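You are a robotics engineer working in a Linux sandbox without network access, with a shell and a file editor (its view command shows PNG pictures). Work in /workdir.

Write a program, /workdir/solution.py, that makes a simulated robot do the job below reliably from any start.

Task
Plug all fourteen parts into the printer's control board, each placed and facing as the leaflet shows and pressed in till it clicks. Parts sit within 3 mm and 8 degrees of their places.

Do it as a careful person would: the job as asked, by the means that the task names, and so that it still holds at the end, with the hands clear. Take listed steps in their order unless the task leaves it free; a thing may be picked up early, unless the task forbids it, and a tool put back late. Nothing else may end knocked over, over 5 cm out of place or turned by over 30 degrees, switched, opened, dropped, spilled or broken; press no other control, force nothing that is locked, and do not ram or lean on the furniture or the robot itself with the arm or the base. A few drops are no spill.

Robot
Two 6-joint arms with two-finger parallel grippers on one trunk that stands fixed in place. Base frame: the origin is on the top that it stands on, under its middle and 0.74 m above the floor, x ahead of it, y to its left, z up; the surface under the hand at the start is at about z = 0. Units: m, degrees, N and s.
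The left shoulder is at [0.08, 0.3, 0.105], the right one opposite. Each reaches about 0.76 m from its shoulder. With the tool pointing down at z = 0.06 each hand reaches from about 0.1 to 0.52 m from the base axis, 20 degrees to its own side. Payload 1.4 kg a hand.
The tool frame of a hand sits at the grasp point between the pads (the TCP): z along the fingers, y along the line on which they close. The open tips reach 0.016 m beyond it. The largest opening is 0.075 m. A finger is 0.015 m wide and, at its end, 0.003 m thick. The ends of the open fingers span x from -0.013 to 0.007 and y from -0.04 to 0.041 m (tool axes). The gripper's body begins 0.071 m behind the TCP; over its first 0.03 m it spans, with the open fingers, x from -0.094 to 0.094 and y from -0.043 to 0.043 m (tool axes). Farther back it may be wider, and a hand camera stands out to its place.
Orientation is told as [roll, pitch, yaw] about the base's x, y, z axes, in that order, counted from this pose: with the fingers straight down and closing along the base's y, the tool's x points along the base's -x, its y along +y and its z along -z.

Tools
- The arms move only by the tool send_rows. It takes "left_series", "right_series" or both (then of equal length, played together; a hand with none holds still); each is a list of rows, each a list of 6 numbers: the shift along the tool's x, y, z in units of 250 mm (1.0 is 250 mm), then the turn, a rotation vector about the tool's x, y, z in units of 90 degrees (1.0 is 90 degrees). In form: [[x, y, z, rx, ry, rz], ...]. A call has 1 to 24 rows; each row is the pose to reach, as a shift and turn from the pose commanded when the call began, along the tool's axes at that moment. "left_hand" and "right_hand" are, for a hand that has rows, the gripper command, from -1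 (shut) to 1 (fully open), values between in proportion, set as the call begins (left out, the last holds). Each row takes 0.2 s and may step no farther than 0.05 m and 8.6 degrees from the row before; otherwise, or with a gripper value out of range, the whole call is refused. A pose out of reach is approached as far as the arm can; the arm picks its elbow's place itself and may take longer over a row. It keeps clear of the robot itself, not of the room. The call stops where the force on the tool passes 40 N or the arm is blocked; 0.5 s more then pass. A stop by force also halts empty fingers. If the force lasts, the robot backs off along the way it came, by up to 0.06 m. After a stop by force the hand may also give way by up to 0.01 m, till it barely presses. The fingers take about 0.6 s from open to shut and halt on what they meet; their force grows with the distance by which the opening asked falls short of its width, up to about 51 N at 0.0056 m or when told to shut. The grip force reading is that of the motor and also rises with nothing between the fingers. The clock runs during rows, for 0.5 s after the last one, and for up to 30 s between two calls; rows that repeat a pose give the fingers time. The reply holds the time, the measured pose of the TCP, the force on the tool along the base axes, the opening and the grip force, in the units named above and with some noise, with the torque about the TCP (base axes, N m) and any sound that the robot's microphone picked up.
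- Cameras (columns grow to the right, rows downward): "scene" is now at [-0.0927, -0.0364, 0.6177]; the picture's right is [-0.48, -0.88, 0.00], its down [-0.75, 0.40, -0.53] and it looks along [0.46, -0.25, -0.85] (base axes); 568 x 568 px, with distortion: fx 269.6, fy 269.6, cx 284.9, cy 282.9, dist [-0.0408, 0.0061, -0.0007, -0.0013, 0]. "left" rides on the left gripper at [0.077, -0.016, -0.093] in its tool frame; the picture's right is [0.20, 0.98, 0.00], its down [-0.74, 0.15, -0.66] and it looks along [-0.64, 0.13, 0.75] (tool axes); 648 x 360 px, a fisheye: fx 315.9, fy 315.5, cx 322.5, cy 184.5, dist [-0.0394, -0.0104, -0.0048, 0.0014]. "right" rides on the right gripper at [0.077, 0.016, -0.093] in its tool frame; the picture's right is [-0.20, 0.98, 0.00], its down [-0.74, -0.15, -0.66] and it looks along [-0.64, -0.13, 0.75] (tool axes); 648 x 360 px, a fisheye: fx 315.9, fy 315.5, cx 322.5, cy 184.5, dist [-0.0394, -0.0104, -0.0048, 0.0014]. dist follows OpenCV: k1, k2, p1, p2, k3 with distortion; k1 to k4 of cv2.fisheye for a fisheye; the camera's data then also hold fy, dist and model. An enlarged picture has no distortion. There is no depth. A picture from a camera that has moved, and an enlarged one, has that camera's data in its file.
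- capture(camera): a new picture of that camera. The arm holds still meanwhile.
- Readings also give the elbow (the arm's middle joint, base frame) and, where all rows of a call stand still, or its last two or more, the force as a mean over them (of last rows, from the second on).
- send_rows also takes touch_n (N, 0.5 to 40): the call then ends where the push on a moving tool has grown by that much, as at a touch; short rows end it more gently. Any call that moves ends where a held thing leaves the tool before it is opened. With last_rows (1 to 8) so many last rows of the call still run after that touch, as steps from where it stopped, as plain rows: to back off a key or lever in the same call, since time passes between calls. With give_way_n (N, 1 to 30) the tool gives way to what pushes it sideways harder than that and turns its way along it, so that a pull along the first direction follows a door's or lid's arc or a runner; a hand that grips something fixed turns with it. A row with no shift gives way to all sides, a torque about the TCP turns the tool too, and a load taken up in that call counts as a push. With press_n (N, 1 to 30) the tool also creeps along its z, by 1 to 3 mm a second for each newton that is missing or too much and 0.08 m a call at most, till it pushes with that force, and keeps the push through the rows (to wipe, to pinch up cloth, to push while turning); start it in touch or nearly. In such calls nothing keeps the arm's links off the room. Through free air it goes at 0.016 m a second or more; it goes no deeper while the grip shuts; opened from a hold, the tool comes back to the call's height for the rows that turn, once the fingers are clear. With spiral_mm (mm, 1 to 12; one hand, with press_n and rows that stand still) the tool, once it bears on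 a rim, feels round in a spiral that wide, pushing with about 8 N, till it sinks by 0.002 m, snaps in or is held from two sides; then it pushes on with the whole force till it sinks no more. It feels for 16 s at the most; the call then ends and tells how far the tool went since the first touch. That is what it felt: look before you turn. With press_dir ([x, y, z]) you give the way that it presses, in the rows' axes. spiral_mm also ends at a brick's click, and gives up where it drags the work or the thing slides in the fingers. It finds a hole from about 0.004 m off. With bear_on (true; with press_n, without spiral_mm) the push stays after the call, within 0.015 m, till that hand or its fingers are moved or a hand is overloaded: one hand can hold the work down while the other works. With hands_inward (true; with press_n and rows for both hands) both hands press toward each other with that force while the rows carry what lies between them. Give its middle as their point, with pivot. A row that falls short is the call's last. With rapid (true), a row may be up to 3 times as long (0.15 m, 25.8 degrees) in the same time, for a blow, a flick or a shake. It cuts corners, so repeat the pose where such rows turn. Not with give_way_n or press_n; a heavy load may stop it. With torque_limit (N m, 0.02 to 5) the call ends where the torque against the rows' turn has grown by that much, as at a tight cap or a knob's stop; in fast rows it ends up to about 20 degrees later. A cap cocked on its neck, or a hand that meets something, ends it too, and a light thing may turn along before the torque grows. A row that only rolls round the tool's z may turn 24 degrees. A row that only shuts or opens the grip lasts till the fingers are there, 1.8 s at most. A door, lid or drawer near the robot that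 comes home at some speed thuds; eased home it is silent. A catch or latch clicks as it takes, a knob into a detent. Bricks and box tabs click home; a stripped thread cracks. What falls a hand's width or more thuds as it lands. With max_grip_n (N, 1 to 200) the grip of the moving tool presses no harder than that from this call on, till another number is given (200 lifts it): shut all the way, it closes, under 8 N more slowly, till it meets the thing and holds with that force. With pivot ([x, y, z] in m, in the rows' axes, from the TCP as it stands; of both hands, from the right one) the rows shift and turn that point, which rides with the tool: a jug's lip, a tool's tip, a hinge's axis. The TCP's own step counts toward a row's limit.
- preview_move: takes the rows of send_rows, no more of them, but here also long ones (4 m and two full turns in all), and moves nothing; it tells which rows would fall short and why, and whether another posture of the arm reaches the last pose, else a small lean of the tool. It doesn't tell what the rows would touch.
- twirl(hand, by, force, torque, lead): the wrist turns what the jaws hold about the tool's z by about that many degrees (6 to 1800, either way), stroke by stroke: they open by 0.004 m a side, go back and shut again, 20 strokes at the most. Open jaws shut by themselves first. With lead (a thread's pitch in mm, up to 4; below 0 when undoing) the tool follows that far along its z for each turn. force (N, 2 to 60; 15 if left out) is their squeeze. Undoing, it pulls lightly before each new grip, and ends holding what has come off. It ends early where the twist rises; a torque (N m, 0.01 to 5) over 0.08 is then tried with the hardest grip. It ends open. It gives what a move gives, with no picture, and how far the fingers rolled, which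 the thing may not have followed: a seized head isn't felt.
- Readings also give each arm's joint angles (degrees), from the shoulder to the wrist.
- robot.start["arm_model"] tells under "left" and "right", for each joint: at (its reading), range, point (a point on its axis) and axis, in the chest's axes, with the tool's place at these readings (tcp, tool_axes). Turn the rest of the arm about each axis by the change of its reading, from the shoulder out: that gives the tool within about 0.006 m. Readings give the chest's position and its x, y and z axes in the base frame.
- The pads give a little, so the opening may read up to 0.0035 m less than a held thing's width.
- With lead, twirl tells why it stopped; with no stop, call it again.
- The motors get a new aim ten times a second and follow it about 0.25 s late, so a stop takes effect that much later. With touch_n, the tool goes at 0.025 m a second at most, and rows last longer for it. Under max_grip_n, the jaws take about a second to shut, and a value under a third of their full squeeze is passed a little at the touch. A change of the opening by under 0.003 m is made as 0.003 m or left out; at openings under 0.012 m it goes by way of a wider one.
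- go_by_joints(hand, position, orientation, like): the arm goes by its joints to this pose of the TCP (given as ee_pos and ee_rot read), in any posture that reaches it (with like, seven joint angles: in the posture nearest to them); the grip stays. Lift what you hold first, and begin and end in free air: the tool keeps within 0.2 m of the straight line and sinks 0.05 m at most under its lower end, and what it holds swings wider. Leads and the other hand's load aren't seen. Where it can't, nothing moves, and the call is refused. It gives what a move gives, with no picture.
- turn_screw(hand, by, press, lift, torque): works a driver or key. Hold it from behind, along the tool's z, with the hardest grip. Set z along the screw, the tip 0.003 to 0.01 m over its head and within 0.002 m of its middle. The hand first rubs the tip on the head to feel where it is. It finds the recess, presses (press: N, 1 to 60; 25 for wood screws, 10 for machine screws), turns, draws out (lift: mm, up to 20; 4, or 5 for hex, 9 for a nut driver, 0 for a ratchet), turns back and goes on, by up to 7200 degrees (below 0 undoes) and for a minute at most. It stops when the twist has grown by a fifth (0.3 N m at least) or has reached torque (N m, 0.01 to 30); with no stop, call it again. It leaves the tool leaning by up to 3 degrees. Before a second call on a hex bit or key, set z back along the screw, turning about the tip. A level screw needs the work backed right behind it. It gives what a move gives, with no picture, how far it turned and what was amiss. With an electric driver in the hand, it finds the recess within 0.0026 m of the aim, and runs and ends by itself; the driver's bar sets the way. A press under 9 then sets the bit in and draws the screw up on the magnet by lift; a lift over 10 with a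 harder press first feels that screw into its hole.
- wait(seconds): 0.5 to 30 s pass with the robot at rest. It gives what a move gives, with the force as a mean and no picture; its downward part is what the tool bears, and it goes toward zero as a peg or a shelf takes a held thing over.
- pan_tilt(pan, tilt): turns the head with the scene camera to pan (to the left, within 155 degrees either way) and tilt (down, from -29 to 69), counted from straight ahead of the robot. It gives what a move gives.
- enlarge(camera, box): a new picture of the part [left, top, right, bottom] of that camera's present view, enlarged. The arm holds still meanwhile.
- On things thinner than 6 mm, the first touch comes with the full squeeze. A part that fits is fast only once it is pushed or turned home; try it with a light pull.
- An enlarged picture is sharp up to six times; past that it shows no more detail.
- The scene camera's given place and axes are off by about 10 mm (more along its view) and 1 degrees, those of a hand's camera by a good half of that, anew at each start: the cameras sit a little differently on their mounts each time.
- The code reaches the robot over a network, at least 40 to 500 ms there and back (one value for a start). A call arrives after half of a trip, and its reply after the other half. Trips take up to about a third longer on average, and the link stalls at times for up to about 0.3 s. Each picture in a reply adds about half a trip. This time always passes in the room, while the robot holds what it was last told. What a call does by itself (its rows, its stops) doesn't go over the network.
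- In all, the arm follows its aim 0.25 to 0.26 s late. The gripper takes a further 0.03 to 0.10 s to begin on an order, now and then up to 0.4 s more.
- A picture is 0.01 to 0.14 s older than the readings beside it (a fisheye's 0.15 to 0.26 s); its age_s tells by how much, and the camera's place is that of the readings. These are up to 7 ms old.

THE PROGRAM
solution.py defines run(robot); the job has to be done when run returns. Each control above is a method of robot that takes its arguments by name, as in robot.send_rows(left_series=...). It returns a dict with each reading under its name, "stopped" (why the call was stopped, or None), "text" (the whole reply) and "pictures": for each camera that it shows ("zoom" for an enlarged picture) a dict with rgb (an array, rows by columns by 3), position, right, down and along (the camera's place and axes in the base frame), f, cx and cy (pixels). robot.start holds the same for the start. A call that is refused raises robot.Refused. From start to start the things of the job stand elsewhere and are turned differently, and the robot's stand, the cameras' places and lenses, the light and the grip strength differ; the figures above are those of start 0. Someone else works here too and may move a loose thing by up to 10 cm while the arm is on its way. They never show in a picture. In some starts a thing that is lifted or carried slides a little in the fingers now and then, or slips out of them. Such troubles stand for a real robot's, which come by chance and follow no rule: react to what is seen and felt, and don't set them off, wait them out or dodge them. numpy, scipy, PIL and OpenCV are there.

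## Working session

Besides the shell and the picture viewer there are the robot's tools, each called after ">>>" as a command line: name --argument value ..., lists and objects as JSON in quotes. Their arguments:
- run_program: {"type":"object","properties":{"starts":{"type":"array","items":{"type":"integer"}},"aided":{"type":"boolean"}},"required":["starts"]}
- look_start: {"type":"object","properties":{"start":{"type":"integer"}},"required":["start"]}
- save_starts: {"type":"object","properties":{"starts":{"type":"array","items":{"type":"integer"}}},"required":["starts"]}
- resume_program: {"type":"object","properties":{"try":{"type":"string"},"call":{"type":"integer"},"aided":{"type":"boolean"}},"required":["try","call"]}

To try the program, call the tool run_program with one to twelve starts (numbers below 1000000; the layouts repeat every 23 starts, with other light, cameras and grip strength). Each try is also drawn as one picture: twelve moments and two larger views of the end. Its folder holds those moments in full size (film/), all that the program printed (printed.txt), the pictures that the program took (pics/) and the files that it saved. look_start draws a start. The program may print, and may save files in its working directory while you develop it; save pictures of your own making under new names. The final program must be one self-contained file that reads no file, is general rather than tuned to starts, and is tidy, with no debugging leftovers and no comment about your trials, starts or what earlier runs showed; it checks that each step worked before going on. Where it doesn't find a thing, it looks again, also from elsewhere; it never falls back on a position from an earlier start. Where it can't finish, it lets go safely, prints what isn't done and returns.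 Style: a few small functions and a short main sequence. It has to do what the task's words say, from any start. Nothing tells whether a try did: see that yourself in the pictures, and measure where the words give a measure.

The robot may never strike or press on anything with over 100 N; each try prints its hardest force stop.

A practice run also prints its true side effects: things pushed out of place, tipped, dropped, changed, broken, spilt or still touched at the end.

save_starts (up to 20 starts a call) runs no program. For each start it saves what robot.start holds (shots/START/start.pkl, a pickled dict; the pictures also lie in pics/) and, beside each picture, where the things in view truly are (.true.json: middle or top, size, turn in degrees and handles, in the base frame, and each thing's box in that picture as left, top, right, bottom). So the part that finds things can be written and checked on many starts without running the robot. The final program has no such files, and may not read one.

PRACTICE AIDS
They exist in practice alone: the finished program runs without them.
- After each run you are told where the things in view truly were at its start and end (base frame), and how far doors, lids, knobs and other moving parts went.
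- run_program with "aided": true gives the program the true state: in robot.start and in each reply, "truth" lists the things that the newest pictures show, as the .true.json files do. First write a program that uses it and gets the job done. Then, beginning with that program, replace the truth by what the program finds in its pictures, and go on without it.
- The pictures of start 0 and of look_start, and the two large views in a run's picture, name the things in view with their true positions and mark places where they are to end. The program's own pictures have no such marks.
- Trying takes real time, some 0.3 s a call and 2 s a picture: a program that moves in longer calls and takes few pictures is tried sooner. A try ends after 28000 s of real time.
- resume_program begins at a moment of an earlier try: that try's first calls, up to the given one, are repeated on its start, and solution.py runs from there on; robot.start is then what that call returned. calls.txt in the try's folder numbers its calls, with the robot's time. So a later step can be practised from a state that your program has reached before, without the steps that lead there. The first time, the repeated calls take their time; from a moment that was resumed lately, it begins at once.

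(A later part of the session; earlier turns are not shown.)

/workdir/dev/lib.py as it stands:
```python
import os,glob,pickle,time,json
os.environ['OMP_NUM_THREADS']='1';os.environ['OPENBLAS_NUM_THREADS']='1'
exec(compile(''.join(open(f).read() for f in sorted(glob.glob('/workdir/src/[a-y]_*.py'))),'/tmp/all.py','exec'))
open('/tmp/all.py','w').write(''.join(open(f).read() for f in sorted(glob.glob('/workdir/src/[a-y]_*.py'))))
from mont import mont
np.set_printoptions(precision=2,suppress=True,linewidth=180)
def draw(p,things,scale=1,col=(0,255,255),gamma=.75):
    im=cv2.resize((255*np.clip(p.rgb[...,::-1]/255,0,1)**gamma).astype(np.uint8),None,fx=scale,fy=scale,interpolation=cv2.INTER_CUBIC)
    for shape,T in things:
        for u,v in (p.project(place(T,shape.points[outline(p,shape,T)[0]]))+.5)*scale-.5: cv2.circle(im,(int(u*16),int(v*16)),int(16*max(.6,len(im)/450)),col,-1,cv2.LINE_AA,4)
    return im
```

```bash
cd /workdir; cat src/b_vision.py; cat dev/hooks.py; cat dev/tr.sh dev/sub.py dev/x9.py
```

```text
# ---------------------------------------------------------------- pictures

class Picture:
    """A picture, its camera's pose in the world, and the known shapes that it may show."""

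    def __init__(self, data, gains):
        self.rgb = cv2.GaussianBlur(data["rgb"].astype(np.float32), (0, 0), 0.7) * gains
        self.size, self.light = np.array(self.rgb.shape[1::-1]), np.median(self.rgb[::4, ::4].max(-1))
        self.f = np.array([data["f"], data.get("fy", data["f"])])
        self.middle = np.array([data["cx"], data["cy"]])
        self.dist, self.fisheye = data.get("dist"), data.get("model") == "fisheye"
        u, _, vt = np.linalg.svd(np.array([data["right"], data["down"], data["along"]]).T)
        self.told = pose(u @ vt, np.array(data["position"]) * 1000)
        self.camera, self.things = self.told, []

    def project(self, points):
        X = place(inv(self.camera), points)
        xy, k = X[..., :2], self.dist
        if self.fisheye:
            t = np.arctan2(norm(xy, axis=-1, keepdims=True), X[..., 2:])
            xy = unit(xy) * t * np.polyval([*k[3::-1], 1], np.minimum(t * t, 1.7))
        else:
            xy = xy / np.maximum(X[..., 2:], 1e-3)
            if k is not None:
                r2 = np.minimum((xy * xy).sum(-1, keepdims=True), 4)
                xy = xy * (1 + r2 * (k[0] + r2 * k[1]) + 2 * (xy @ [k[3], k[2]])[..., None]) + r2 * [k[3], k[2]]
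        return xy * self.f + self.middle

    def holds(self, uv):
        """Which pixels lie in the picture, and in a fisheye's bright circle."""
        inside = ((uv > 2) & (uv < self.size - 3)).all(-1)
        return inside & (norm((uv - self.middle) / self.f, axis=-1) < 0.95) if self.fisheye else inside

    def read(self, uv):
        flat = uv.reshape(-1, uv.shape[-2], 2).astype(np.float32)
        rgb = cv2.remap(self.rgb, flat, None, cv2.INTER_LINEAR, borderMode=cv2.BORDER_REPLICATE)
        return rgb.reshape(uv.shape[:-1] + (3,))

    def behind(self, points, but=None):
        """The known colour along the ray through each point, and the distance of what can hide a part."""
        eye = self.camera[:3, 3]
        rays, colour = unit(points - eye), np.full(len(points), CODE["grey"])
        depth, cover = np.full((2, len(points)), np.inf)
        for shape, T in self.things:
            if shape is not but:
                c, far, _ = shape.cast(place(inv(T), eye), rays @ T[:3, :3])
                colour, depth = np.where(far < depth, c, colour), np.minimum(far, depth)
                cover = np.where(np.isin(c, (CODE["mat"], CODE["pcb"])), cover, np.minimum(far, cover))
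        return colour, cover

    def box(self, centre, radius):
        """The square of the picture that holds a ball."""
        half = np.clip(radius * self.f[0] / norm(centre - self.camera[:3, 3]), 50, self.size.min() / 2)
        middle = np.clip(self.project(centre), half, self.size - half)
        return [round(v) for v in (*middle - half, *middle + half)]


def outline(picture, shape, T):
    """The shape's edge points that show, with the way across each edge and the colours to both sides."""
    eye = place(inv(T), picture.camera[:3, 3])
    k = np.nonzero(picture.holds(picture.project(place(T, shape.points))))[0]
    ray = shape.points[k] - eye
    across, far = unit(np.cross(shape.along[k], ray)), norm(ray, axis=1)
    (ca, da, na), (cb, db, nb) = (shape.cast(eye, unit(ray + s * across)) for s in (0.15, -0.15))
    ok = (abs(np.minimum(da, db) - far) < 0.9) & ((ca != cb) | ((na * nb).sum(1) < 0.8))
    k, across, far, ca, cb = k[ok], across[ok], far[ok], ca[ok], cb[ok]
    for s in (-0.4, 0.4):
        ok = picture.behind(place(T, shape.points[k] + s * across), None if shape in KINDS else shape)[1] > far - 0.5
        k, across, far, ca, cb = k[ok], across[ok], far[ok], ca[ok], cb[ok]
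    return k, across, ca, cb


def edge_terms(picture, shape, T, edges, reach):
    """Look up to reach mm across each edge for it: the normal equations of the pose, and the share found."""
    k, across, ca, cb = edges
    pins = (ca == CODE["gold"]) | (cb == CODE["gold"])
    pixel = norm(place(T, shape.centre) - picture.camera[:3, 3]) / picture.f[0]
    use = (ca != cb) & ~pins if reach > 0.7 or pixel > 0.4 else np.ones(len(k), bool)
    if use.sum() < 5:
        return np.zeros((6, 6)), np.zeros(6), 0
    P, across, along, ca, cb = shape.points[k[use]], across[use], shape.along[k[use]], ca[use], cb[use]
    uv = picture.project(place(T, P))
    G = np.stack([picture.project(place(T, P + e)) - uv for e in np.eye(3) / 100], -1) * 100
    t = unit((G @ along[..., None])[..., 0])
    n = t[:, ::-1] * [1, -1]
    scale = ((G @ across[..., None])[..., 0] * n).sum(1)
    n, scale = n * np.sign(scale)[:, None], abs(scale) + 1e-6
    span = np.maximum(reach * scale, 1.8)[:, None]
    step = np.maximum(span / 10, 0.7)
    at = np.arange(-13, 14) * step
    line = sum(picture.read((uv + t * step * s)[:, None] + n[:, None] * at[..., None]) for s in (-1, 0, 1)) / 3
    jump = norm(line[:, 3:-1] - line[:, 1:-3], axis=2) / (line[:, 3:-1] + line[:, 1:-3] + 40).mean(2)
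    like, rows, at = likeness(line, picture.light * (shape is FAN)), np.arange(len(P)), at[:, 3:-3]
    a, b = like[rows, :, ca], like[rows, :, cb]
    a, b = np.where((ca == CODE["air"])[:, None], np.maximum(a, 1 - b), a), np.where(
        (cb == CODE["air"])[:, None], np.maximum(b, 1 - a), b)
    fits = (np.maximum(a[:, 5:-1], a[:, 6:]) + 0.03) * (np.maximum(b[:, 1:-5], b[:, :-6]) + 0.03)
    peaks = (jump[:, 1:-1] >= jump[:, 2:]) & (jump[:, 1:-1] > jump[:, :-2]) & (abs(at) <= span + 0.1)
    score = np.sqrt(jump[:, 1:-1]) * peaks * fits * np.exp(-1.4 * (at / span) ** 2)
    j = score.argmax(1)
    g0, g1, g2 = jump[rows, j], jump[rows, j + 1], jump[rows, j + 2]
    found = np.minimum(g1 / 0.15, 1) * np.minimum(fits[rows, j] * 2, 1) * (score[rows, j] > 0)
    miss = (at[rows, j] + step[:, 0] * np.clip((g0 - g2) / np.minimum(g0 - 2 * g1 + g2, -1e-6), -1, 1) / 2) / scale
    found /= 1 + (miss / np.maximum(0.5 / scale, 0.3 * reach)) ** 2
    J = np.einsum("ij,ijk->ik", n, G) / scale[:, None]
    J = np.hstack([J, np.cross(P - shape.centre, J)])
    w = found / np.maximum(0.4 + reach / 2, 1.5 / scale) ** 2
    return J.T @ (J * w[:, None]), J.T @ (w * miss), found.mean()


def fit(pictures, shape, T, reaches, doubt=(4, 30)):
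    """Fit a pose to the edges; doubt is that of T, in mm and degrees. Returns pose, information and match."""
    start, prior = T, np.diag((np.repeat(doubt, 6 // len(doubt)) * UNITS) ** -2.0)
    for reach in reaches:
        edges = [outline(p, shape, T) for p in pictures]
        for _ in range(3):
            A, b, match = map(sum, zip(*[edge_terms(p, shape, T, e, reach) for p, e in zip(pictures, edges)]))
            pull = prior @ offset(inv(T) @ start, shape.centre)
            T = T @ nudge(1.2 * np.linalg.solve(A + 2 * prior, b + pull), shape.centre)
    return T, A, match / len(pictures)


def evidence(picture, kind, centre, n, cell):
    """On a grid that faces the camera: how much more each pixel goes with the part than with what lies behind."""
    axes = facing(centre - picture.camera[:3, 3])
    side = (np.arange(n) - (n - 1) / 2) * cell
    points = centre + grid(side, side)[:, ::-1] @ axes[:, :2].T
    uv = picture.project(points)
    like = likeness(picture.read(uv.reshape(n, n, 2)), picture.light * (kind is FAN)).reshape(n * n, -1)
    colour, cover = picture.behind(points)
    other = np.maximum(like[np.arange(n * n), colour], 0.3 * like[:, -1])
    odds = np.log(like[:, kind.colours] + 0.03) - np.log(other[:, None] + 0.06)
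    return axes, points, odds * picture.holds(uv)[:, None], cover


def rate(pictures, kind, T):
    """The evidence for the part at this pose and the area that shows of it, in mm2 a picture."""
    total, cell = np.zeros(2), kind.radius / 32
    for picture in pictures:
        _, points, odds, cover = evidence(picture, kind, place(T, kind.centre), 66, cell)
        eye = picture.camera[:3, 3]
        colour, far, _ = kind.cast(place(inv(T), eye), unit(points - eye) @ T[:3, :3])
        shows = (colour[:, None] == kind.colours) & (far < cover + 0.5)[:, None]
        total += (odds * shows).sum(), shows.sum()
    return total * cell ** 2 / len(pictures)


CELLS = 24


@cache
def templates(kind):
    """The part's colours as seen from all round."""
    k = np.arange(300) + 0.5
    spiral = zip(k * np.pi * (3 - 5 ** 0.5), np.arccos(1 - k / 150))
    views = np.array([facing(turn(a * UP) @ (np.sin(b), 0, np.cos(b))) for a, b in spiral])
    side = (np.arange(2 * CELLS) - CELLS + 0.5) * kind.radius / CELLS
    rays = unit(grid([200], side, side)[:, ::-1])
    masks = [kind.cast(kind.centre - 200 * view[:, 2], rays @ view.T)[0][:, None] == kind.colours for view in views]
    return views, np.reshape(masks, (300, CELLS, 2, CELLS, 2, -1)).mean((2, 4), np.float32).reshape(300, -1)


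def guesses(picture, kind, centre, within, count):
    """The poses near a point whose templates go best with the picture."""
    views, masks = templates(kind)
    cell = 2 * kind.radius / CELLS
    slack = int(np.ceil(within / cell))
    n = CELLS + 2 * slack
    wide = int(n * 1.42) + 2
    axes, _, odds, cover = evidence(picture, kind, centre, 2 * wide, cell / 2)
    odds *= (cover > norm(centre - picture.camera[:3, 3]) - 5)[:, None]
    odds = odds.reshape(wide, 2, wide, 2, -1).mean((1, 3), np.float32)
    cells = grid(range(n), range(n))[:, ::-1].reshape(n, n, 2) - (n - 1) / 2
    scores = []
    for roll in range(0, 360, 10):
        uv = (cells @ spin(2, roll)[:2, :2].T + (wide - 1) / 2).astype(np.float32)
        windows = np.lib.stride_tricks.sliding_window_view(cv2.remap(odds, uv, None, 1), (CELLS, CELLS), (0, 1))
        scores.append(windows.transpose(0, 1, 3, 4, 2).reshape(-1, masks.shape[1]) @ masks.T)
    scores, poses = np.array(scores), []
    for k in np.argsort(-scores.max(1).ravel())[:1500]:
        roll, view = divmod(k, len(views))
        rolled = axes @ spin(2, 10 * roll)
        R = rolled @ views[view].T
        if all(angle(R, T @ y) > 30 for T in poses for y in kind.turns):
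            down, right = divmod(scores[roll, :, view].argmax(), 2 * slack + 1)
            poses.append(pose(R, centre + rolled[:, :2] @ [right - slack, down - slack] * cell - R @ kind.centre))
            if len(poses) == count:
                break
    return poses


def best_poses(pictures, kind, poses):
    """Fit each pose; the results as (evidence, area, pose), the best first."""
    rough = [fit(pictures, kind, T, (2.5, 1.5))[0] for T in poses]
    rough.sort(key=lambda T: -rate(pictures, kind, T)[0])
    fine = [fit(pictures, kind, T, (1.2, 0.6, 0.4))[0] for T in rough[:4]]
    return sorted([(*rate(pictures, kind, T), T) for T in fine], key=lambda result: -result[0])


def rate_flips(picture, kind, T):
    """The evidence for the part at about this pose, and turned in the ways that leave its outline much the same."""
    T = fit([picture], kind, T, (1.2, 0.6, 0.4))[0]
    odds = []
    for flipped in T @ kind.flips:
        edges = outline(picture, kind, flipped)
        match = edge_terms(picture, kind, flipped, edges, 0.6)[2]
        odds.append(rate([picture], kind, flipped)[0] + 2 * (match - 0.2) * len(edges[0]))
    return np.array(odds)


def slide(picture, shape, T, steps):
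    """Slide and turn the mat, the case or both on the table till its colours go best with the picture."""
    low, high = shape.centre - shape.size / 2 - 25, shape.centre + shape.size / 2 + 25
    points = grid(*[np.arange(a, b, shape.radius / 26) for a, b in zip(low[:2], high)], [MAT])
    points[(abs(points[:, :2]) < (76, 108)).all(1), 2] = PCB
    colour = shape.cast(3000 * UP, unit(points - 3000 * UP))[0]
    mat, board = np.where(colour == CODE["mat"], 1, -1) * (shape is not CASE), np.where(colour == CODE["pcb"], 2, -1)
    like = cv2.GaussianBlur(likeness(picture.rgb)[..., [CODE["mat"], CODE["pcb"]]], (0, 0), 2)

    def score(T):
        uv = picture.project(place(T, points))
        ok = picture.holds(uv)
        seen = like[uv[ok, 1].astype(int), uv[ok, 0].astype(int)]
        return seen[:, 0] @ mat[ok] + seen[:, 1] @ board[ok]

    for step in steps:
        moves = grid(*[np.arange(-3, 4)] * 2, np.arange(-2, 3)) * step
        T = max((T @ pose(spin(2, a / max(5, step / 2)), (x, y, 0)) for x, y, a in moves), key=score)
    return T


def spot(picture, kind, points):
    """The parts of a kind that show near these points, 2 mm apart on a level: their (evidence, area, pose)."""
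    uv = picture.project(points)
    like = likeness(picture.read(uv), picture.light * (kind is FAN))
    marked = (like[..., kind.mark] > np.maximum(0.5, like[..., CODE["air"]])) & picture.holds(uv)
    if marked.any():
        marked[marked] = picture.behind(points[marked])[0] != kind.mark
    width, found = int(kind.radius * 0.6) | 1, []
    amount = cv2.GaussianBlur(marked.astype(np.float32), (0, 0), width / 3)
    while amount.max() > (0.5 if kind is FAN else 0.15) and len(found) < 9:
        centre = points[np.unravel_index(amount.argmax(), amount.shape)]
        amount[norm(points - centre, axis=-1) < kind.radius * 1.2] = 0
        found.append(best_poses([picture], kind, guesses(picture, kind, centre, 9, 2))[0])
    return found


def crossing(pictures, points):
    """The point nearest to the rays from each picture's camera through its point."""
    rays = [unit(point - picture.camera[:3, 3]) for picture, point in zip(pictures, points)]
    across = [np.eye(3) * 1.005 - np.outer(ray, ray) for ray in rays]
    return np.linalg.solve(sum(across), sum(A @ point for A, point in zip(across, points)))

# ================= dev hooks
import time, pickle, re, base64, zlib, copy
np.set_printoptions(precision=1, suppress=True, linewidth=200)
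DEV = dict(calls=0, t=0, n=0, log=[], t0=time.time(), job=None, file=open('trace.txt', 'a'), hitches=[], moves=0)
def say(*a): print('[%d %ds]' % (DEV['calls'], DEV['t']), *a, flush=True, file=DEV['file'])
def show6(T, about=np.zeros(3)): return offset(T, about) / UNITS
def draw(p, things, size=420, gamma=.75):
    scale = size / p.size[0]
    im = cv2.resize((255 * np.clip(p.rgb[..., ::-1] / 255, 0, 1) ** gamma).astype(np.uint8), None, fx=scale, fy=scale, interpolation=cv2.INTER_AREA)
    for shape, T in things:
        for u, v in (p.project(place(T, shape.points[outline(p, shape, T)[0]])) + .5) * scale - .5:
            cv2.circle(im, (int(u * 16), int(v * 16)), 10, (0, 0, 255) if shape not in KINDS else (0, 255, 255), -1, cv2.LINE_AA, 4)
    return im
def keep(tag, p, things, size=420):
    im = draw(p, things, size); cv2.putText(im, f'{p.call} {tag}', (4, 16), 0, .55, (255, 255, 255), 2); cv2.imwrite(f'v{p.call:04d}_{tag.split()[0]}.jpg', im)
KL = list(dict.fromkeys(k for k, _ in STEPS))
def pack(p): return dict(call=p.call, camera=p.camera0, things=[(KL.index(s) if s in KL else {BENCH: -1, GROUND: -3, CASE: -4}.get(s, -2), T) for s, T in p.things], opening=p.opening, gains=p.gains)
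class Spy:
    def __init__(s, robot): s.robot = robot; s.start = robot.start; s.Refused = robot.Refused
    def __getattr__(s, name):
        def call(**kw):
            r = getattr(s.robot, name)(**kw); DEV['calls'] += 1; DEV['t'] = r.get('time', DEV['t']); DEV['reply'] = r
            odd = [l for l in r.get('text', '').split('\n') if l and not re.match(r'(left|right|chest|head|time|stops so far)', l)]
            if name == 'send_rows' and odd: say('   text:', odd)
            if name == 'preview_move': DEV['calls'] -= 0; DEV['previews'] = DEV.get('previews', 0) + 1
            if r.get('truth') is not None: DEV['truth'] = r['truth']
            return r
        return call
def wrap(owner, name):
    def deco(f):
        old = owner[name] if isinstance(owner, dict) else getattr(owner, name)
        new = lambda *a, **k: f(old, *a, **k)
        owner.__setitem__(name, new) if isinstance(owner, dict) else setattr(owner, name, new)
    return deco
G_ = globals()
@wrap(Hitch, '__init__')
def _(old, h, *a):
    old(h, *a); say('HITCH', *a); DEV['hitches'].append('%d:%s' % (DEV['calls'], str(a[0]).replace('the ', '')[:18]))
@wrap(Picture, '__init__')
def _(old, p, data, gains, *a):
    old(p, data, gains, *a); p.call = DEV['calls']; p.gains = gains; p.opening = 75
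@wrap(Arm, 'picture')
def _(old, arm, *a):
    p = old(arm, *a); p.camera0 = p.camera; p.opening = arm.opening; DEV.setdefault('pics', []).append(p); DEV['pics'] = DEV['pics'][-4:]; return p
@wrap(Job, 'head_picture')
def _(old, job, *a):
    p = old(job, *a); p.camera0 = p.camera; DEV['job'] = job; return p
@wrap(G_, 'calibrate')
def _(old, job):
    arm = job.arm; old(job); m = np.array([show6(arm.tool(q) @ arm.lens() @ s, BENCH.centre) for q, s, _ in arm.sightings])
    say('calibrated', arm.side, len(m), 'rms', np.sqrt((m ** 2).mean(0)).round(2).tolist(), 'origin', job.origin, 'mount', arm.errors[18:] / UNITS)
@wrap(G_, 'touch_down')
def _(old, job):
    arm = job.arm; e = arm.errors; old(job); m = np.array([show6(arm.tool(q) @ arm.lens() @ s, BENCH.centre) for q, s, _ in arm.sightings])
    say('touched', [np.array([place(arm.tool(q, x), TIP)[2] - z for x in (e, arm.errors)]) for q, z in arm.touches], 'rms', np.sqrt((m ** 2).mean(0)).round(2).tolist(), 'mount', arm.errors[18:] / UNITS)
@wrap(G_, 'fit')
def _(old, pictures, shape, *a):
    r = old(pictures, shape, *a); DEV['fits'] = DEV.get('fits', [])[-8:] + [(shape, *r)]; return r
@wrap(G_, 'find_case')
def _(old, job, wide, tiles):
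    old(job, wide, tiles); say('case', show6(job.case)[[0, 1, 5]], 'head', show6(DEV['fits'][-3][1]), 'matches', [round(float(f[3]), 2) for f in DEV['fits'][-3:]])
@wrap(G_, 'gather')
def _(old, job, pictures, regions, kinds):
    t = time.time(); parts = old(job, pictures, regions, kinds)
    say('gather %.0fs' % (time.time() - t), ' '.join(f'{k.name.split()[0][:4]}{place(T, k.centre)[:2].round().astype(int).tolist()}'.replace(' ', '') for k, T in parts))
    for p in pictures: keep('survey', p, [(CASE, job.case)] + parts, 568); p.camera0 = p.camera
    DEV['log'].append(dict(what='gather', pictures=[pack(p) for p in pictures], origin=job.origin, parts=[(KL.index(k), T) for k, T in parts]))
    return parts
@wrap(G_, 'best_poses')
def _(old, pictures, kind, poses):
    DEV['best'] = old(pictures, kind, poses); return DEV['best']
@wrap(G_, 'rate_flips')
def _(old, *a):
    r = old(*a); DEV['flips'] = DEV.get('flips', 0) + r; return r
@wrap(G_, 'look')
def _(old, job, kind, guess):
    DEV['best'] = None; DEV['pics'] = []; DEV['flips'] = np.zeros(4); T = None
    try: T = old(job, kind, guess); return T
    finally:
        if DEV['best']:
            o, a, B = DEV['best'][0]; T = B if T is None else T; c = place(T, kind.centre); f = np.sort(DEV['flips'])
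            say('look', kind.name, 'odds', round(o), 'per %.1f' % (o / (a + 1)), 'at', c, 'moved', c - place(guess, kind.centre), 'up', T[2, :3].round(2).tolist(), 'turned %.0f' % angle(T, guess), 'rested', c - place(B, kind.centre), *(['lead %.0f in %d' % (f[-1] - f[-2], len(DEV['pics']))] if f.any() else []))
            for p in DEV['pics']: keep('look ' + kind.name, p, [(kind, T)], 320)
            DEV['log'].append(dict(what='look', pictures=[pack(p) for p in DEV['pics']], kind=KL.index(kind), guess=guess, T=T))
def lean_of(X): return round(np.degrees(np.arccos(min(1, -X[2, 2]))))
@wrap(Planner, 'next_move')
def _(old, P):
    t = time.time(); m = old(P); DEV['moves'] += 1
    if m is None: return say('plan NONE')
    say('plan %.0fs' % (time.time() - t), P.arm.side, 'PLUG' if m.plugs else 'UP' if m.goal[2, 2] > .9 else 'LAY', 'xyz'[abs(m.hold[:3, 1]).argmax()], 'lean', lean_of(m.tool), lean_of(m.goal @ m.hold), 'pad', place(m.hold, PAD), 'width %.1f open %.1f' % (m.width, m.opening), 'to', m.goal[:3, 3], 'q', np.degrees(P.arm.solve(m.tool)).round())
    return m
@wrap(Arm, 'glide')
def _(old, arm, T, *a):
    old(arm, T, *a); DEV['miss'] = arm.miss(T); DEV['target'] = T
@wrap(Arm, 'reach')
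def _(old, arm, T):
    old(arm, T); DEV['miss'] = arm.miss(T)
@wrap(Arm, 'fingers_to')
def _(old, arm, opening):
    m = DEV.get('miss'); before = arm.tool(); old(arm, opening)
    say('   fingers', round(opening), '->', round(arm.opening, 1), 'miss', m, 'shift', place(arm.tool(), PAD) - place(before, PAD), 'F', DEV['reply'][arm.side + '_ft_force'])
@wrap(Arm, 'settle')
def _(old, arm, T, within):
    c = DEV['calls']; old(arm, T, within); say('   settled in', DEV['calls'] - c, arm.miss(T))
@wrap(Arm, 'dip')
def _(old, arm, T):
    try: old(arm, T)
    finally: say('   dip miss', arm.miss(T))
@wrap(G_, 'in_hand')
def _(old, p, tool, kind, hold):
    T = None
    try: T = old(p, tool, kind, hold); return T
    finally:
        S = tool @ inv(hold) if T is None else T; o, a = rate([p], kind, S); DEV['held'] = S
        say('   in hand', show6(inv(tool) @ S @ hold, PAD), 'odds %.0f per %.1f' % (o, o / (a + 1)))
        DEV['log'].append(dict(what='hand', pictures=[pack(p)], kind=KL.index(kind), tool=tool, hold=hold, T=S))
@wrap(G_, 'aim')
def _(old, job, kind, move, seat):
    was = job.case if move.plugs else np.eye(4); DEV['fits'] = []
    try: return old(job, kind, move, seat)
    finally:
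        fits = [f for f in DEV['fits'] if f[0] in (CASE, GROUND)]
        if fits:
            shape, seen, _, match = max(fits, key=lambda f: f[3]); p = DEV['pics'][-1]; DEV['log'][-1].update(goal=was @ seat, was=was, seen=seen)
            say('   board', show6(seen @ inv(was), (was @ seat)[:3, 3]), *['%.2f' % f[3] for f in fits], 'case', show6(job.case)[[0, 1, 5]])
            keep('hand ' + kind.name, p, [(kind, DEV['held']), (shape, seen)], 640)
@wrap(G_, 'wiggle')
def _(old, arm, tool, point, sway):
    before = arm.miss(tool)
    try: old(arm, tool, point, sway)
    finally: say('   wiggle', sway, before, '->', arm.miss(tool), 'turn', show6(arm.tool() @ inv(tool))[3:])
@wrap(Arm, 'send')
def _(old, arm, *a):
    try: old(arm, *a)
    finally:
        if DEV.get('press') is not None: DEV['zs'].append(arm.miss(DEV['press'])); DEV['Fs'].append(DEV['reply'][arm.side + '_ft_force'][2])
@wrap(G_, 'press')
def _(old, arm, tool, point):
    DEV.update(press=tool, zs=[arm.miss(tool)], Fs=[]); c = arm.clicks; r = None
    try: r = old(arm, tool, point); return r
    finally:
        DEV['press'] = None; z = np.array(DEV['zs'])
        say('   press', 'TOP' if point is TIP else 'held', 'z', z[:, 2], 'xy', z[0, :2], z[-2, :2], 'F %.0f' % max(DEV['Fs'], default=0), 'open %.1f' % arm.opening, 'clicks', arm.clicks - c, r)
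        DEV.setdefault('marks', []).append(('T' if point is TIP else '') + ('+' if arm.clicks > c else '-'))
def freeze(job):
    d = {k: v for k, v in vars(job).items() if k != 'robot'}
    for n in ('arm', 'idle'):
        a = d[n]; d[n] = {k: v for k, v in vars(a).items() if k != 'robot'}; d[n]['wide'] = {k: v for k, v in vars(a.wide).items() if k != 'rgb'}
    for n in ('loose', 'seated'): d[n] = [(KL.index(k), T) for k, T in d[n]]
    return base64.b85encode(zlib.compress(pickle.dumps((d, DEV['calls'])))).decode()
def thaw(text, robot):
    d, DEV['calls'] = pickle.loads(zlib.decompress(base64.b85decode(text))); job = Job.__new__(Job)
    for n in ('arm', 'idle'):
        a = d[n]; arm = Arm.__new__(Arm); w = Picture.__new__(Picture); vars(w).update(a['wide']); vars(arm).update(a, robot=robot, wide=w); d[n] = arm
    for n in ('loose', 'seated'): d[n] = [(KL[k], T) for k, T in d[n]]
    vars(job).update(d, robot=robot); return job
@wrap(G_, 'install')
def _(old, job, kind, seat):
    say('=====', kind.name, len(job.seated) + 1); open(f's{DEV["calls"]}.state', 'w').write(freeze(job))
    DEV['marks'] = []; n, m = len(DEV['hitches']), DEV['moves']; r = old(job, kind, seat)
    DEV.setdefault('brief', []).append(f'{kind.name.split()[0][:4]}{DEV["moves"] - m}' + ''.join(DEV['marks']) + ('' if r else ' FAILED') + ('(' + ';'.join(DEV['hitches'][n:][:4]) + ')' if DEV['hitches'][n:] else ''))
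    pickle.dump(DEV['log'], open('log.pkl', 'wb')); return r
def dump(): pickle.dump(DEV['log'], open('log.pkl', 'wb')); print(' '.join(DEV.get('brief', [])), '| sim %.0f real %.0f s' % (DEV['t'], time.time() - DEV['t0']))
@wrap(G_, 'run')
def _(old, robot):
    try: old(Spy(robot))
    finally: dump()

@wrap(G_, 'work_on')
def _(old, job, kind, seat):
    if DEV['t'] > 7000: return False
    return old(job, kind, seat)
@wrap(G_, 'shove')
def _(old, job, kind, T, tool, way):
    say('shove', kind.name, place(T, kind.centre), 'by', way[:3, 3], 'q', np.degrees(job.arm.solve(tool)).round()); DEV['marks'].append('S'); old(job, kind, T, tool, way); say('   shoved, miss', DEV['miss'])
@wrap(G_, 'shows')
def _(old, job, kind, T):
    DEV['pics'] = []; DEV['flips'] = np.zeros(4); r = old(job, kind, T); say('shows', kind.name, r, DEV['flips'].round())
    for p in DEV['pics']: keep('shows ' + kind.name, p, [(kind, T)], 320)
    return r
@wrap(Arm, 'is_free')
def _(old, arm, *q):
    r = old(arm, *q)
    if not r and DEV['calls'] > DEV.get('quiet', 0): say('   not free', np.degrees(q[-1]).round(), DEV['reply']['text'][27:110])
    if not r: DEV['quiet'] = DEV['calls'] + 1
    return r
@wrap(Arm, 'travel')
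def _(old, arm, room, goal, *a):
    start = arm.q
    try: old(arm, room, goal, *a)
    except Hitch: say('   travel', np.degrees(start).round(), 'to', np.degrees(goal).round(), 'got', np.degrees(arm.q).round()); raise
#!/bin/bash
# tr.sh RUN FROM TO [pattern]
awk -v a=$2 -v b=$3 '{n=substr($1,2)+0; if(n>=a&&n<=b) print}' /workdir/runs/$1/trace.txt | grep -E "${4:-.}" | sed -E 's/^\[([0-9]+) [0-9]+s\] */\1 /; s/\[ +/[/g; s/ +/ /g; s/ \]/]/g; s/(-?)0\.( |\])/0\2/g' | cut -c1-${W:-150}
def sub(f,a,b):
    f='/workdir/'+f;s=open(f).read();assert s.count(a)==1,(f,a,s.count(a));open(f,'w').write(s.replace(a,b))
A,B,C,D,E,F,G,H=['src/'+n+'.py' for n in 'a_geometry b_vision c_room d_arm e_plan f_look g_job h_main'.split()]
def run(robot):
    job = Job(Spy(robot))
    try:
        calibrate(job); survey(job); touch_down(job)
        for kind, seat in STEPS[10:12]: install(job, kind, seat)
        park(job)
    finally: dump()
```

```bash
cd /workdir; ls runs | tail -30; W=200 dev/tr.sh 025_start13 0 200 | head -20
```

```text
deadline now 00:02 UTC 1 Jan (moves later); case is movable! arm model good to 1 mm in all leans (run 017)
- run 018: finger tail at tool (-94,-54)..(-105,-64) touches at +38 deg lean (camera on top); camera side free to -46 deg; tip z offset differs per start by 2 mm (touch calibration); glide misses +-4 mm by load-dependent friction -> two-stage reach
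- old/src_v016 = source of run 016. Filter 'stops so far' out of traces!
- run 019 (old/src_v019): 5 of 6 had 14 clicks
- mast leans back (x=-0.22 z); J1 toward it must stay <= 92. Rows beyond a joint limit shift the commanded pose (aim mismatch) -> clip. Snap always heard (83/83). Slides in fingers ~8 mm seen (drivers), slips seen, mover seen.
017_start5
018_start4
018_start5
019_start0
019_start2
019_start4
019_start5
019_start7
019_start9
020_start0
021_start1
021_start10
021_start11
021_start15
021_start16
021_start3
022_start1
023_start1
023_start15
023_start3
024_start1
024_start3
025_start1
025_start12
025_start13
025_start14
025_start15
025_start16
025_start6
025_start8
24 calibrated right 11 rms [0.36, 0.62, 0.33, 0.09, 0.17, 0.1] origin [257.6 -351. 0] mount [9.6 6.9 -14.6 -0.6 -0.8 -0.2]
25 HITCH the arm fell short
25 travel [0 25. -14. 79. -1. -1.] to [20 0 8. 80 0 0] got [17. 1. 7. 78. -6. 4.]
```

```bash
cd /workdir; W=190 dev/tr.sh 025_start6 600 1100 | grep -v "not free" | head -90
```

```text
607 look stepper driver odds 957 per 2.1 at [-65.5 -219.8 15.5] moved [-0.5 0.2 -0.3] up [1.0, -0.0, 0.0] turned 5 rested [-0.5 -1.1 -2.] lead 719 in 2
610 plan 3s right UP y lean 40 45 pad [0.4 0 8.4] width 20.4 open 34.4 to [-145.2 -219.8 0.6] q [-86. 30 18. 66. 32. 55.]
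616 fingers 0 -> 19.0 miss [-0.3 -0.2 3.] shift [0.2 -0.3 0.1] F [0.0, 0.7, 1.2]
622 fingers 34 -> 34.0 miss [0.9 -1.4 4.4] shift [0.3 -1.8 0.7] F [-0.6, 1.4, 3.5]
631 look stepper driver odds 620 per 1.7 at [-145.1 -221.5 12.] moved [-0.6 -0.9 -0.5] up [-0.0, 0.0, 1.0] turned 5 rested [0.5 -0.2 -2.] lead 996 in 2
631 plan 0s right PLUG x lean 0 0 pad [0 -3. 17.] width 14.8 open 28.8 to [42.8 15.6 23.5] q [-83. 10 27. 57. -3. 50]
637 fingers 0 -> 12.6 miss [0.1 -1. 0.2] shift [0.1 -0.1 0.1] F [-0.2, -1.4, -0.9]
641 in hand [1.2 -0.7 -0.5 -0.3 1.3 0.1] odds 498 per 1.5
641 board [0 -0.1 0.1 -0.1 -0.1 -0.1] 0.44 0.44 case [0.8 -0.4 -0.1]
646 settled in 4 [-0.1 1. -0.4]
647 dip miss [0 1. -2.3]
653 text: ['heard: snap']
654 press held z [-0.1 -0.5 -0.8 -1.1 -1.4 -2.3 -1.8] xy [0.8 0.6] [1.5 0.3] F 24 open 12.6 clicks 1 None
655 fingers 29 -> 28.6 miss [0.8 0.6 -0.1] shift [0 0.3 0] F [3.5, 0.6, -1.2]
659 shows stepper driver True [1105. -445. -348. 464.]
659 ===== stepper driver 4
666 look stepper driver odds 1000 per 2.1 at [80.7 259.8 20.5] moved [1.4 4.2 -3.] up [1.0, -0.0, -0.0] turned 19 rested [0.9 1.5 -2.5] lead 977 in 2
667 plan 2s right UP y lean 35 45 pad [0.1 0 8.4] width 20.4 open 34.4 to [-65.2 259.5 9.2] q [18. 41. -5. 75. 28. 56.]
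673 fingers 0 -> 19.2 miss [-1.5 -0.2 3.7] shift [0.4 0.4 0] F [-2.0, -0.6, 0.5]
678 HITCH the part doesn't come down
680 HITCH the arm fell short
680 travel [54. -32. 64. 18. 1. -6.] to [18. 38. -9. 82. 28. 56.] got [20 35. -25. 87. 25. 54.]
681 text: ['heard: thud']
681 fingers 34 -> 34.0 miss [-0.4 -1.4 25.4] shift [0.1 -0.1 0] F [-0.1, 0.1, 0.9]
681 HITCH out of reach
687 case [0.7 -0.3 -0.1] head [0.1 -0.1 -0.2 0 0 0] matches [0.57, 0.47, 0.47]
687 gather 10s heat[103,-188] firm[-37,-182] term[-124,210] term[-113,-10] step[129,291] blue[133,293] yell[146,7] red[145,175] wire[5,-163] step[-11,343]
694 look stepper driver odds 928 per 2.3 at [131.6 292.7 20] moved [3. 1.4 -1.7] up [-0.0, -0.0, 1.0] turned 14 rested [2.2 -1. -3.] lead 1314 in 2
695 plan 3s right UP y lean 25 25 pad [-1.5 0 8.] width 20.4 open 42.1 to [-25. 240 8.] q [32. 27. 4. 46. 17. -53.]
702 fingers 0 -> 22.8 miss [-2.2 -0.8 1.7] shift [0.6 0.5 0] F [-1.0, -0.9, 1.0]
708 fingers 34 -> 34.8 miss [-1.5 -1.1 1.] shift [1.7 2.4 1.2] F [1.5, 0.2, 1.3]
715 look stepper driver odds 878 per 2.0 at [-26.2 239.7 20] moved [-1.2 -0.3 0] up [0.0, -0.0, 1.0] turned 21 rested [0 0.7 -1.1] lead 1364 in 2
715 plan 0s right PLUG x lean 0 0 pad [0 -3. 17.] width 14.8 open 28.8 to [42.7 -14.3 23.5] q [56. 1. 34. 58. -3. -103.]
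721 fingers 0 -> 12.6 miss [-0.3 0 0.3] shift [0 0 0.1] F [1.6, 0.1, 0.2]
725 in hand [-0.4 -0.5 -0.7 -0.1 1.4 0.3] odds 668 per 2.1
725 board [0.4 0.9 0.3 -0.1 -0.1 0.1] 0.45 0.45 case [1.1 0.5 0.1]
730 settled in 4 [-0.7 0.4 0]
731 dip miss [-0.4 0.3 -1.2]
736 text: ['heard: snap']
737 press held z [1.4 0.7 0.4 0.1 -1.1 -0.4] xy [0 0.2] [0.8 0.6] F 22 open 12.6 clicks 1 None
738 fingers 29 -> 28.6 miss [0 0.2 1.4] shift [0 0.1 0.1] F [1.0, -1.2, -1.4]
742 shows stepper driver True [1204. -407. -296. 573.]
742 ===== stepper driver 5
749 look stepper driver odds 808 per 1.7 at [-11.7 345.8 7.5] moved [-0.5 2.2 -3.7] up [1.0, -0.0, -0.0] turned 19 rested [-0.4 0.9 -1.7] lead 1091 in 2
785 plan 17s right LAY y lean 0 0 pad [6. 0 6.] width 20.4 open 34.4 to [-36.5 251.5 15.4] q [52. 28. 3. 62. -3. 51.]
791 fingers 0 -> 19.0 miss [-1.5 -0.2 1.3] shift [-0.2 -0.3 0.1] F [-0.9, -1.3, 0.0]
797 fingers 34 -> 34.0 miss [-0.1 -1.8 1.4] shift [0.8 1.3 0] F [0.8, 2.1, 0.3]
805 look stepper driver odds 886 per 2.0 at [-46.4 259. 15.5] moved [-1.4 -1. 0] up [1.0, 0.0, 0.0] turned 2 rested [0 0.9 -1.8] lead 717 in 2
806 plan 3s right UP y lean 40 45 pad [0.4 0 8.4] width 20.4 open 34.4 to [-65.1 259.8 8.6] q [79. 31. 17. 71. -34. -49.]
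812 fingers 0 -> 19.2 miss [-0.1 -2.7 1.6] shift [0.4 0.3 0] F [0.0, -2.1, 0.5]
817 HITCH the part doesn't come down
819 HITCH the arm fell short
819 travel [54. -33. 64. 18. 1. -6.] to [78. 27. 14. 78. -34. -49.] got [77. 22. -1. 86. -33. -50]
820 text: ['heard: thud']
820 fingers 34 -> 34.0 miss [-1.2 -1.5 29.5] shift [0.3 -0.2 0] F [-0.1, 1.7, -0.1]
820 HITCH out of reach
826 case [0.9 -0.4 -0.1] head [-0.2 0.2 0.4 0 0.1 0] matches [0.56, 0.46, 0.46]
826 gather 9s heat[103,-188] firm[-37,-182] term[-112,-10] term[-125,211] step[-24,309] yell[146,7] blue[132,246] red[145,175] wire[5,-163]
833 look stepper driver odds 827 per 2.1 at [-23.2 310.3 20] moved [0.9 1.5 0] up [-0.0, -0.0, 1.0] turned 6 rested [0.2 0.1 -0.6] lead 1285 in 2
833 plan 0s right PLUG x lean 0 0 pad [0 -3. 17.] width 14.8 open 28.8 to [42.8 -44.4 23.5] q [54. 24. 7. 63. -3. 8.]
839 fingers 0 -> 14.0 miss [0.3 0.2 -1.3] shift [-0.1 0.2 0.1] F [-1.0, -2.1, -0.7]
843 in hand [-0.3 -0.4 -1.1 -0.4 1.4 -1.4] odds 684 per 2.0
843 board [-0.1 0.1 0.2 -0.1 0 -0.1] 0.45 0.45 case [0.8 -0.2 -0.1]
848 settled in 4 [0.5 -0.9 -0.4]
849 dip miss [0.4 0.2 -1.9]
854 text: ['heard: snap']
855 press held z [1.3 0.9 0.2 -0.1 -1.2 -0.2] xy [0.4 -0.1] [1.2 1.] F 21 open 14.0 clicks 1 None
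856 fingers 29 -> 28.8 miss [0.4 -0.1 1.3] shift [0 0 0.1] F [-0.1, -0.1, -0.1]
860 shows stepper driver True [1389. -601. -464. 728.]
860 ===== heater relay 6
866 look heater relay odds 1864 per 2.3 at [104.6 -188.9 16.] moved [1.4 -1. -0.1] up [1.0, 0.0, 0.0] turned 1 rested [0.8 0.2 -1.8] lead 1672 in 2
969 plan 43s right LAY y lean 5 5 pad [-2. 0 15.3] width 23.2 open 37.2 to [-50.4 -223.9 16.] q [-41. 42. -18. 74. 0 33.]
975 fingers 0 -> 22.0 miss [-0.5 0.6 2.2] shift [0.2 -0.3 0] F [0.9, 0.5, 1.0]
981 fingers 37 -> 37.0 miss [0 0.3 1.9] shift [-0.1 0.1 0.1] F [-1.1, 0.1, -0.9]
989 look heater relay odds 2059 per 2.6 at [-64.7 -220.8 16.] moved [0.3 -0.8 0] up [1.0, -0.0, -0.0] turned 1 rested [1.4 -0.3 -2.6] lead 1991 in 2
991 plan 3s right UP y lean 40 45 pad [0 0 7.3] width 23.2 open 37.2 to [-145.1 -239.7 0.5] q [-87. 1. 57. 20 34. 111.]
993 shove heater relay [-64.7 -220.8 16.] by [-90 0 0] q [-50 19. 15. 59. -3. -53.]
1000 shoved, miss [0.4 0.8 -1.6]
1007 look heater relay odds 1927 per 2.4 at [-146.3 -222.7 8.] moved [8.4 -1.9 -8.] up [1.0, -0.0, 0.0] turned 15 rested [0.1 -1.3 -2.7] lead 1487 in 2
1008 plan 3s right UP y lean 45 40 pad [0 0 15.1] width 23.2 open 37.2 to [-145.3 -220.1 0.5] q [-96. 8. 37. 54. 42. -100]
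1014 fingers 0 -> 22.0 miss [-0.2 0.9 2.7] shift [-0.2 -1.8 0] F [-1.1, -2.2, 2.2]
1021 fingers 37 -> 37.0 miss [0.9 1.2 1.9] shift [-0.2 -0.1 0.1] F [0.9, 2.3, -0.9]
1029 look heater relay odds 1724 per 2.5 at [-146.3 -220.7 15.1] moved [-2.2 -1. -0.4] up [0.0, 0.0, 1.0] turned 5 rested [1.2 0.1 -2.7] lead 1551 in 2
1029 plan 1s right PLUG x lean 0 0 pad [0 -3. 18.1] width 16.0 open 30.0 to [42.6 -81.3 23.5] q [-76. 13. 23. 58. -3. -2.]
1036 fingers 0 -> 15.0 miss [0.2 -1.1 -0.5] shift [0.1 0.1 0] F [-0.4, 0.5, -0.8]
1040 in hand [0.7 -0.5 -1.9 -0.2 0.2 0.3] odds 1519 per 2.6
1040 board [0.8 0.6 0.3 0 0 0.3] 0.50 0.50 case [1.3 0.2 0.2]
1045 settled in 4 [1.9 0 0.4]
1046 dip miss [2.2 -0.2 0.2]
1048 wiggle 2.5 [2. -0.5 6.1] -> [1.7 -1.1 6.2] turn [-0.1 -0.7 0]
```

```bash
cd /workdir; ls runs/025_start6 | grep -v '^v' | head -40; sed -n '674,682p' runs/025_start6/calls.txt | cut -c1-400; cat dev/runlog.py dev/p11.py dev/p12.py dev/x10.py dev/p10.py
```

```text
calls.txt
film
film.png
log.pkl
pics
printed.txt
s1060.state
s1141.state
s1236.state
s1339.state
s1372.state
s1585.state
s40.state
s445.state
s530.state
s6514.state
s6546.state
s659.state
s6598.state
s742.state
s860.state
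solution.py
trace.txt
674 1496.9 s send_rows
675 1502.7 s send_rows
676 1507.5 s send_rows
677 1509.1 s send_rows
678 1510.3 s send_rows
679 1515.3 s send_rows
680 1521.1 s send_rows
681 1522.6 s send_rows
682 1528.4 s send_rows
from lib import *
KL=list(dict.fromkeys(k for k,_ in STEPS))
class Run:
    def __init__(s,name):
        s.dir=glob.glob(f'/workdir/runs/{name}*')[0] if '_' not in name else f'/workdir/runs/{name}'
        s.log=pickle.load(open(s.dir+'/log.pkl','rb'))
        calls=[int(l.split()[0]) for l in open(s.dir+'/calls.txt') if l.split()[-1] in('capture','enlarge')]
        files=sorted((f for f in glob.glob(s.dir+'/pics/*.png') if not os.path.basename(f).startswith('000_')),key=lambda f:int(os.path.basename(f).split('_')[0]))
        s.files=dict(zip(calls[len(calls)-len(files):],files))
    def data(s,call):
        f=s.files[call];d=json.load(open(f[:-3]+'json'));d['rgb']=cv2.imread(f)[...,::-1];return d
    def pic(s,e):
        things=[(KL[k] if k>=0 else {-1:BENCH,-3:GROUND,-4:CASE}.get(k) or fingers(round(e['opening'])),T) for k,T in e['things']]
        p=Picture(s.data(e['call']),e['gains']);p.camera,p.things=e['camera'],things;p.call=e['call'];return p
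    def entries(s,what,kind=None):
        return [dict(e,pictures=[s.pic(p) for p in e['pictures']]) for e in s.log if e['what']==what and (kind is None or KL[e['kind']] is kind)]
def crop(im,p,c,r):
    u,v=p.project(c);h=int(r*p.f[0]/norm(c-p.camera[:3,3]));s=len(im)/p.size[0];return cv2.getRectSubPix(im,(int(2*h*s),)*2,(float(u*s),float(v*s)))
def big(p,things,c,r,size=400,gamma=.7):
    s=1200/p.size[0];im=cv2.resize((255*np.clip(p.rgb[...,::-1]/255,0,1)**gamma).astype(np.uint8),None,fx=s,fy=s,interpolation=cv2.INTER_CUBIC)
    for shape,T in things:
        for u,v in (p.project(place(T,shape.points[outline(p,shape,T)[0]]))+.5)*s-.5: cv2.circle(im,(int(u*16),int(v*16)),int(16*r*p.f[0]/norm(c-p.camera[:3,3])*s/220),(0,0,255) if shape in(CASE,GROUND) else (0,255,255),-1,cv2.LINE_AA,4)
    return cv2.resize(crop(im,p,c,r),(size,size),interpolation=cv2.INTER_AREA)
def sheet(ims,cols,f='/tmp/a.png'):
    ims=ims+[0*ims[0]]*(-len(ims)%cols);cv2.imwrite(f,np.vstack([np.hstack(ims[k:k+cols]) for k in range(0,len(ims),cols)]))
from lib import *
import re
Ts,ys,why=[],[],[]
for f in glob.glob('../runs/024*/probe.pkl'):
    for T,hs,text in pickle.load(open(f,'rb')):
        m=re.search(r'fall short: row ([\d, ]+) \(row \d+: ([^;]*);',text);bad=[int(k)-1 for k in m[1].split(',')] if m else []
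        for k,h in enumerate(hs):
            Ts.append(shift((60,-300,h))@T);ys.append(k in bad);why.append(m[2] if k in bad else '')
Ts=np.array(Ts);ys=np.array(ys);Q=backward(shift((-60,300,0))@Ts)
o=np.array([258,-350,0.]);W=shift(-o)@Ts
ok=((Q>LOW)&(Q<HIGH)).all(1)&(Q[:,0]<INWARD)&(Ts[:,0,3]>60)
hand=HAND[:,:3]+np.outer(HAND[:,3],(0,15,0))
ok&=((np.vstack([hand,BODY])@Ts[:,2,:3].T+Ts[:,2,3]).min(0)>0)
Ts,ys,Q,W,why=Ts[ok],ys[ok],Q[ok],W[ok],np.array(why)[ok]
if __name__=='__main__':
    print(len(ys),ys.sum(),Counter(why))
    def test(tag,solids):
        global STAND
        STAND=Shape(solids,30);c=Room(o,[]).clearance(W,30,1)>-3.01
        print(tag,'false free',(c&ys).sum(),'false blocked',(~c&~ys).sum(),'of',(~ys).sum());return c
    for h in (0.4,22,35):
      for grow in (0,10,20):
        for mast in (30,50):
            c=test((h,grow,mast),[disc("black",0,0,0,20,55),disc("black",0,0,0,700,mast),block("black",60,-300,-1,h,76+2*grow,204+2*grow),disc("black",65,-300,0,150,45)])
from p11 import *
import lib
j6=np.array(['joint 6' in w for w in why]);print(np.percentile(np.degrees(Q[j6]),[0,25,50,75,100],axis=0).round())
keep=~j6;Ts,ys,Q,W=Ts[keep],ys[keep],Q[keep],W[keep]
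def test(tag,solids):
    lib.STAND=Shape(solids,30);c=Room(o,[]).clearance(W,30,1)>-3.01
    print(tag,'false free',(c&ys).sum(),'false blocked',(~c&~ys).sum(),'of',(~ys).sum());return c
for h,grow,mast in product((0.4,22,35),(0,15),(30,50)):
    c=test((h,grow,mast),[disc("black",0,0,0,20,55),disc("black",0,0,0,700,mast),block("black",60,-300,-1,h,76+2*grow,204+2*grow),disc("black",65,-300,0,150,45)])
c=test('',[disc("black",0,0,0,20,55),disc("black",0,0,0,700,30),block("black",60,-300,-1,22,76,204),disc("black",65,-300,0,150,45)])
k=np.nonzero(c&ys)[0]
for i in k[::max(1,len(k)//30)]: print((place(Ts[i],TIP)-(60,-300,0)).round(),np.degrees(Q[i]).round())
def run(robot):
    job = Job(robot); arm = job.arm; rng = np.random.default_rng(int(abs(job.origin[1])) // 20); out = []
    first = job.origin[1] < -250
    arm.travel(job.unknown_room(), np.radians([0, 0, 20, 70, 0, 0]), 30)
    def probe(T, hs):
        qs = backward(np.array([shift(h * UP) @ T for h in hs]))
        ok = ((qs > LOW - SPARE) & (qs < HIGH + SPARE)).all(1)
        if not ok[-1]: return None
        text = robot.preview_move(**arm.series(qs[ok]))['text']; out.append((T, np.array(hs)[ok], text))
        m = re.search(r'fall short: row ([\d, ]+) \(', text)
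        return np.array(hs)[ok][[int(k) - 1 for k in m[1].split(',')]].max() if m else -1
    if first:
        for j6 in (0, 90):
            print('J6', j6, 'columns y', list(range(-220, 261, 30)))
            for x in range(-30, 151, 20):
                s = f'{x:4d}:'
                for y in range(-220, 261, 30):
                    T = pose(spin(2, np.degrees(np.arctan2(y, x))) @ DOWN @ spin(2, j6), (x, y, 15.7)); r = probe(T, (60, 45, 35, 28, 21, 14, 7, 1))
                    s += '   ' if r is None else '  .' if r < 0 else f'{r:3d}'
                print(s)
    while len(out) < (800 if first else 1000):
        x, y = rng.uniform((20, -330), (300, 330))
        T = shift((x, y, 0)) @ pose(spin(2, rng.uniform(0, 360)) @ spin(1, rng.uniform(-45, 38)) @ spin(0, rng.choice([0, rng.uniform(-40, 40)])) @ DOWN) @ shift(-TIP)
        if x < 160 or np.hypot(x, y) < 290: probe(T, (70, 50, 35, 22, 12, 3))
    pickle.dump(out, open('probe.pkl', 'wb'))
from runlog import *
import base64,zlib
def state(f):
    d,_=pickle.loads(zlib.decompress(base64.b85decode(open(f).read())));arm=Arm.__new__(Arm);vars(arm).update(d['arm'])
    return d,arm
if __name__=='__main__':
  for name,call in (('023_start15',177),('023_start1',71),('023_start1',381),('023_start1',399)):
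    r=Run(name);d,arm=state(sorted(glob.glob(r.dir+'/s*.state'))[-1 if name=='023_start1' else 0]);o=d['origin']
    e=[e for e in r.log if e['what']=='look' and e['pictures'][-1]['call']==call][0]
    loose=[(KL[k],T) for k,T in d['loose'] if KL[k] is not TERMINAL];room=Room(o,[(GROUND,np.eye(4)),(CASE,d['case'])]+loose)
    m=Planner(arm,room,TERMINAL,e['T'],d['case']@STEPS[10][1],[]).next_move()
    for t in (m.tool,m.goal@m.hold):
        print(name,call,(t[:3,3]-arm.foot[:3,3]).round(),np.degrees(arm.solve(t)).round(),np.degrees(arm.solve(lifted(t,35))).round(),room.clearance(t,30,1))
```

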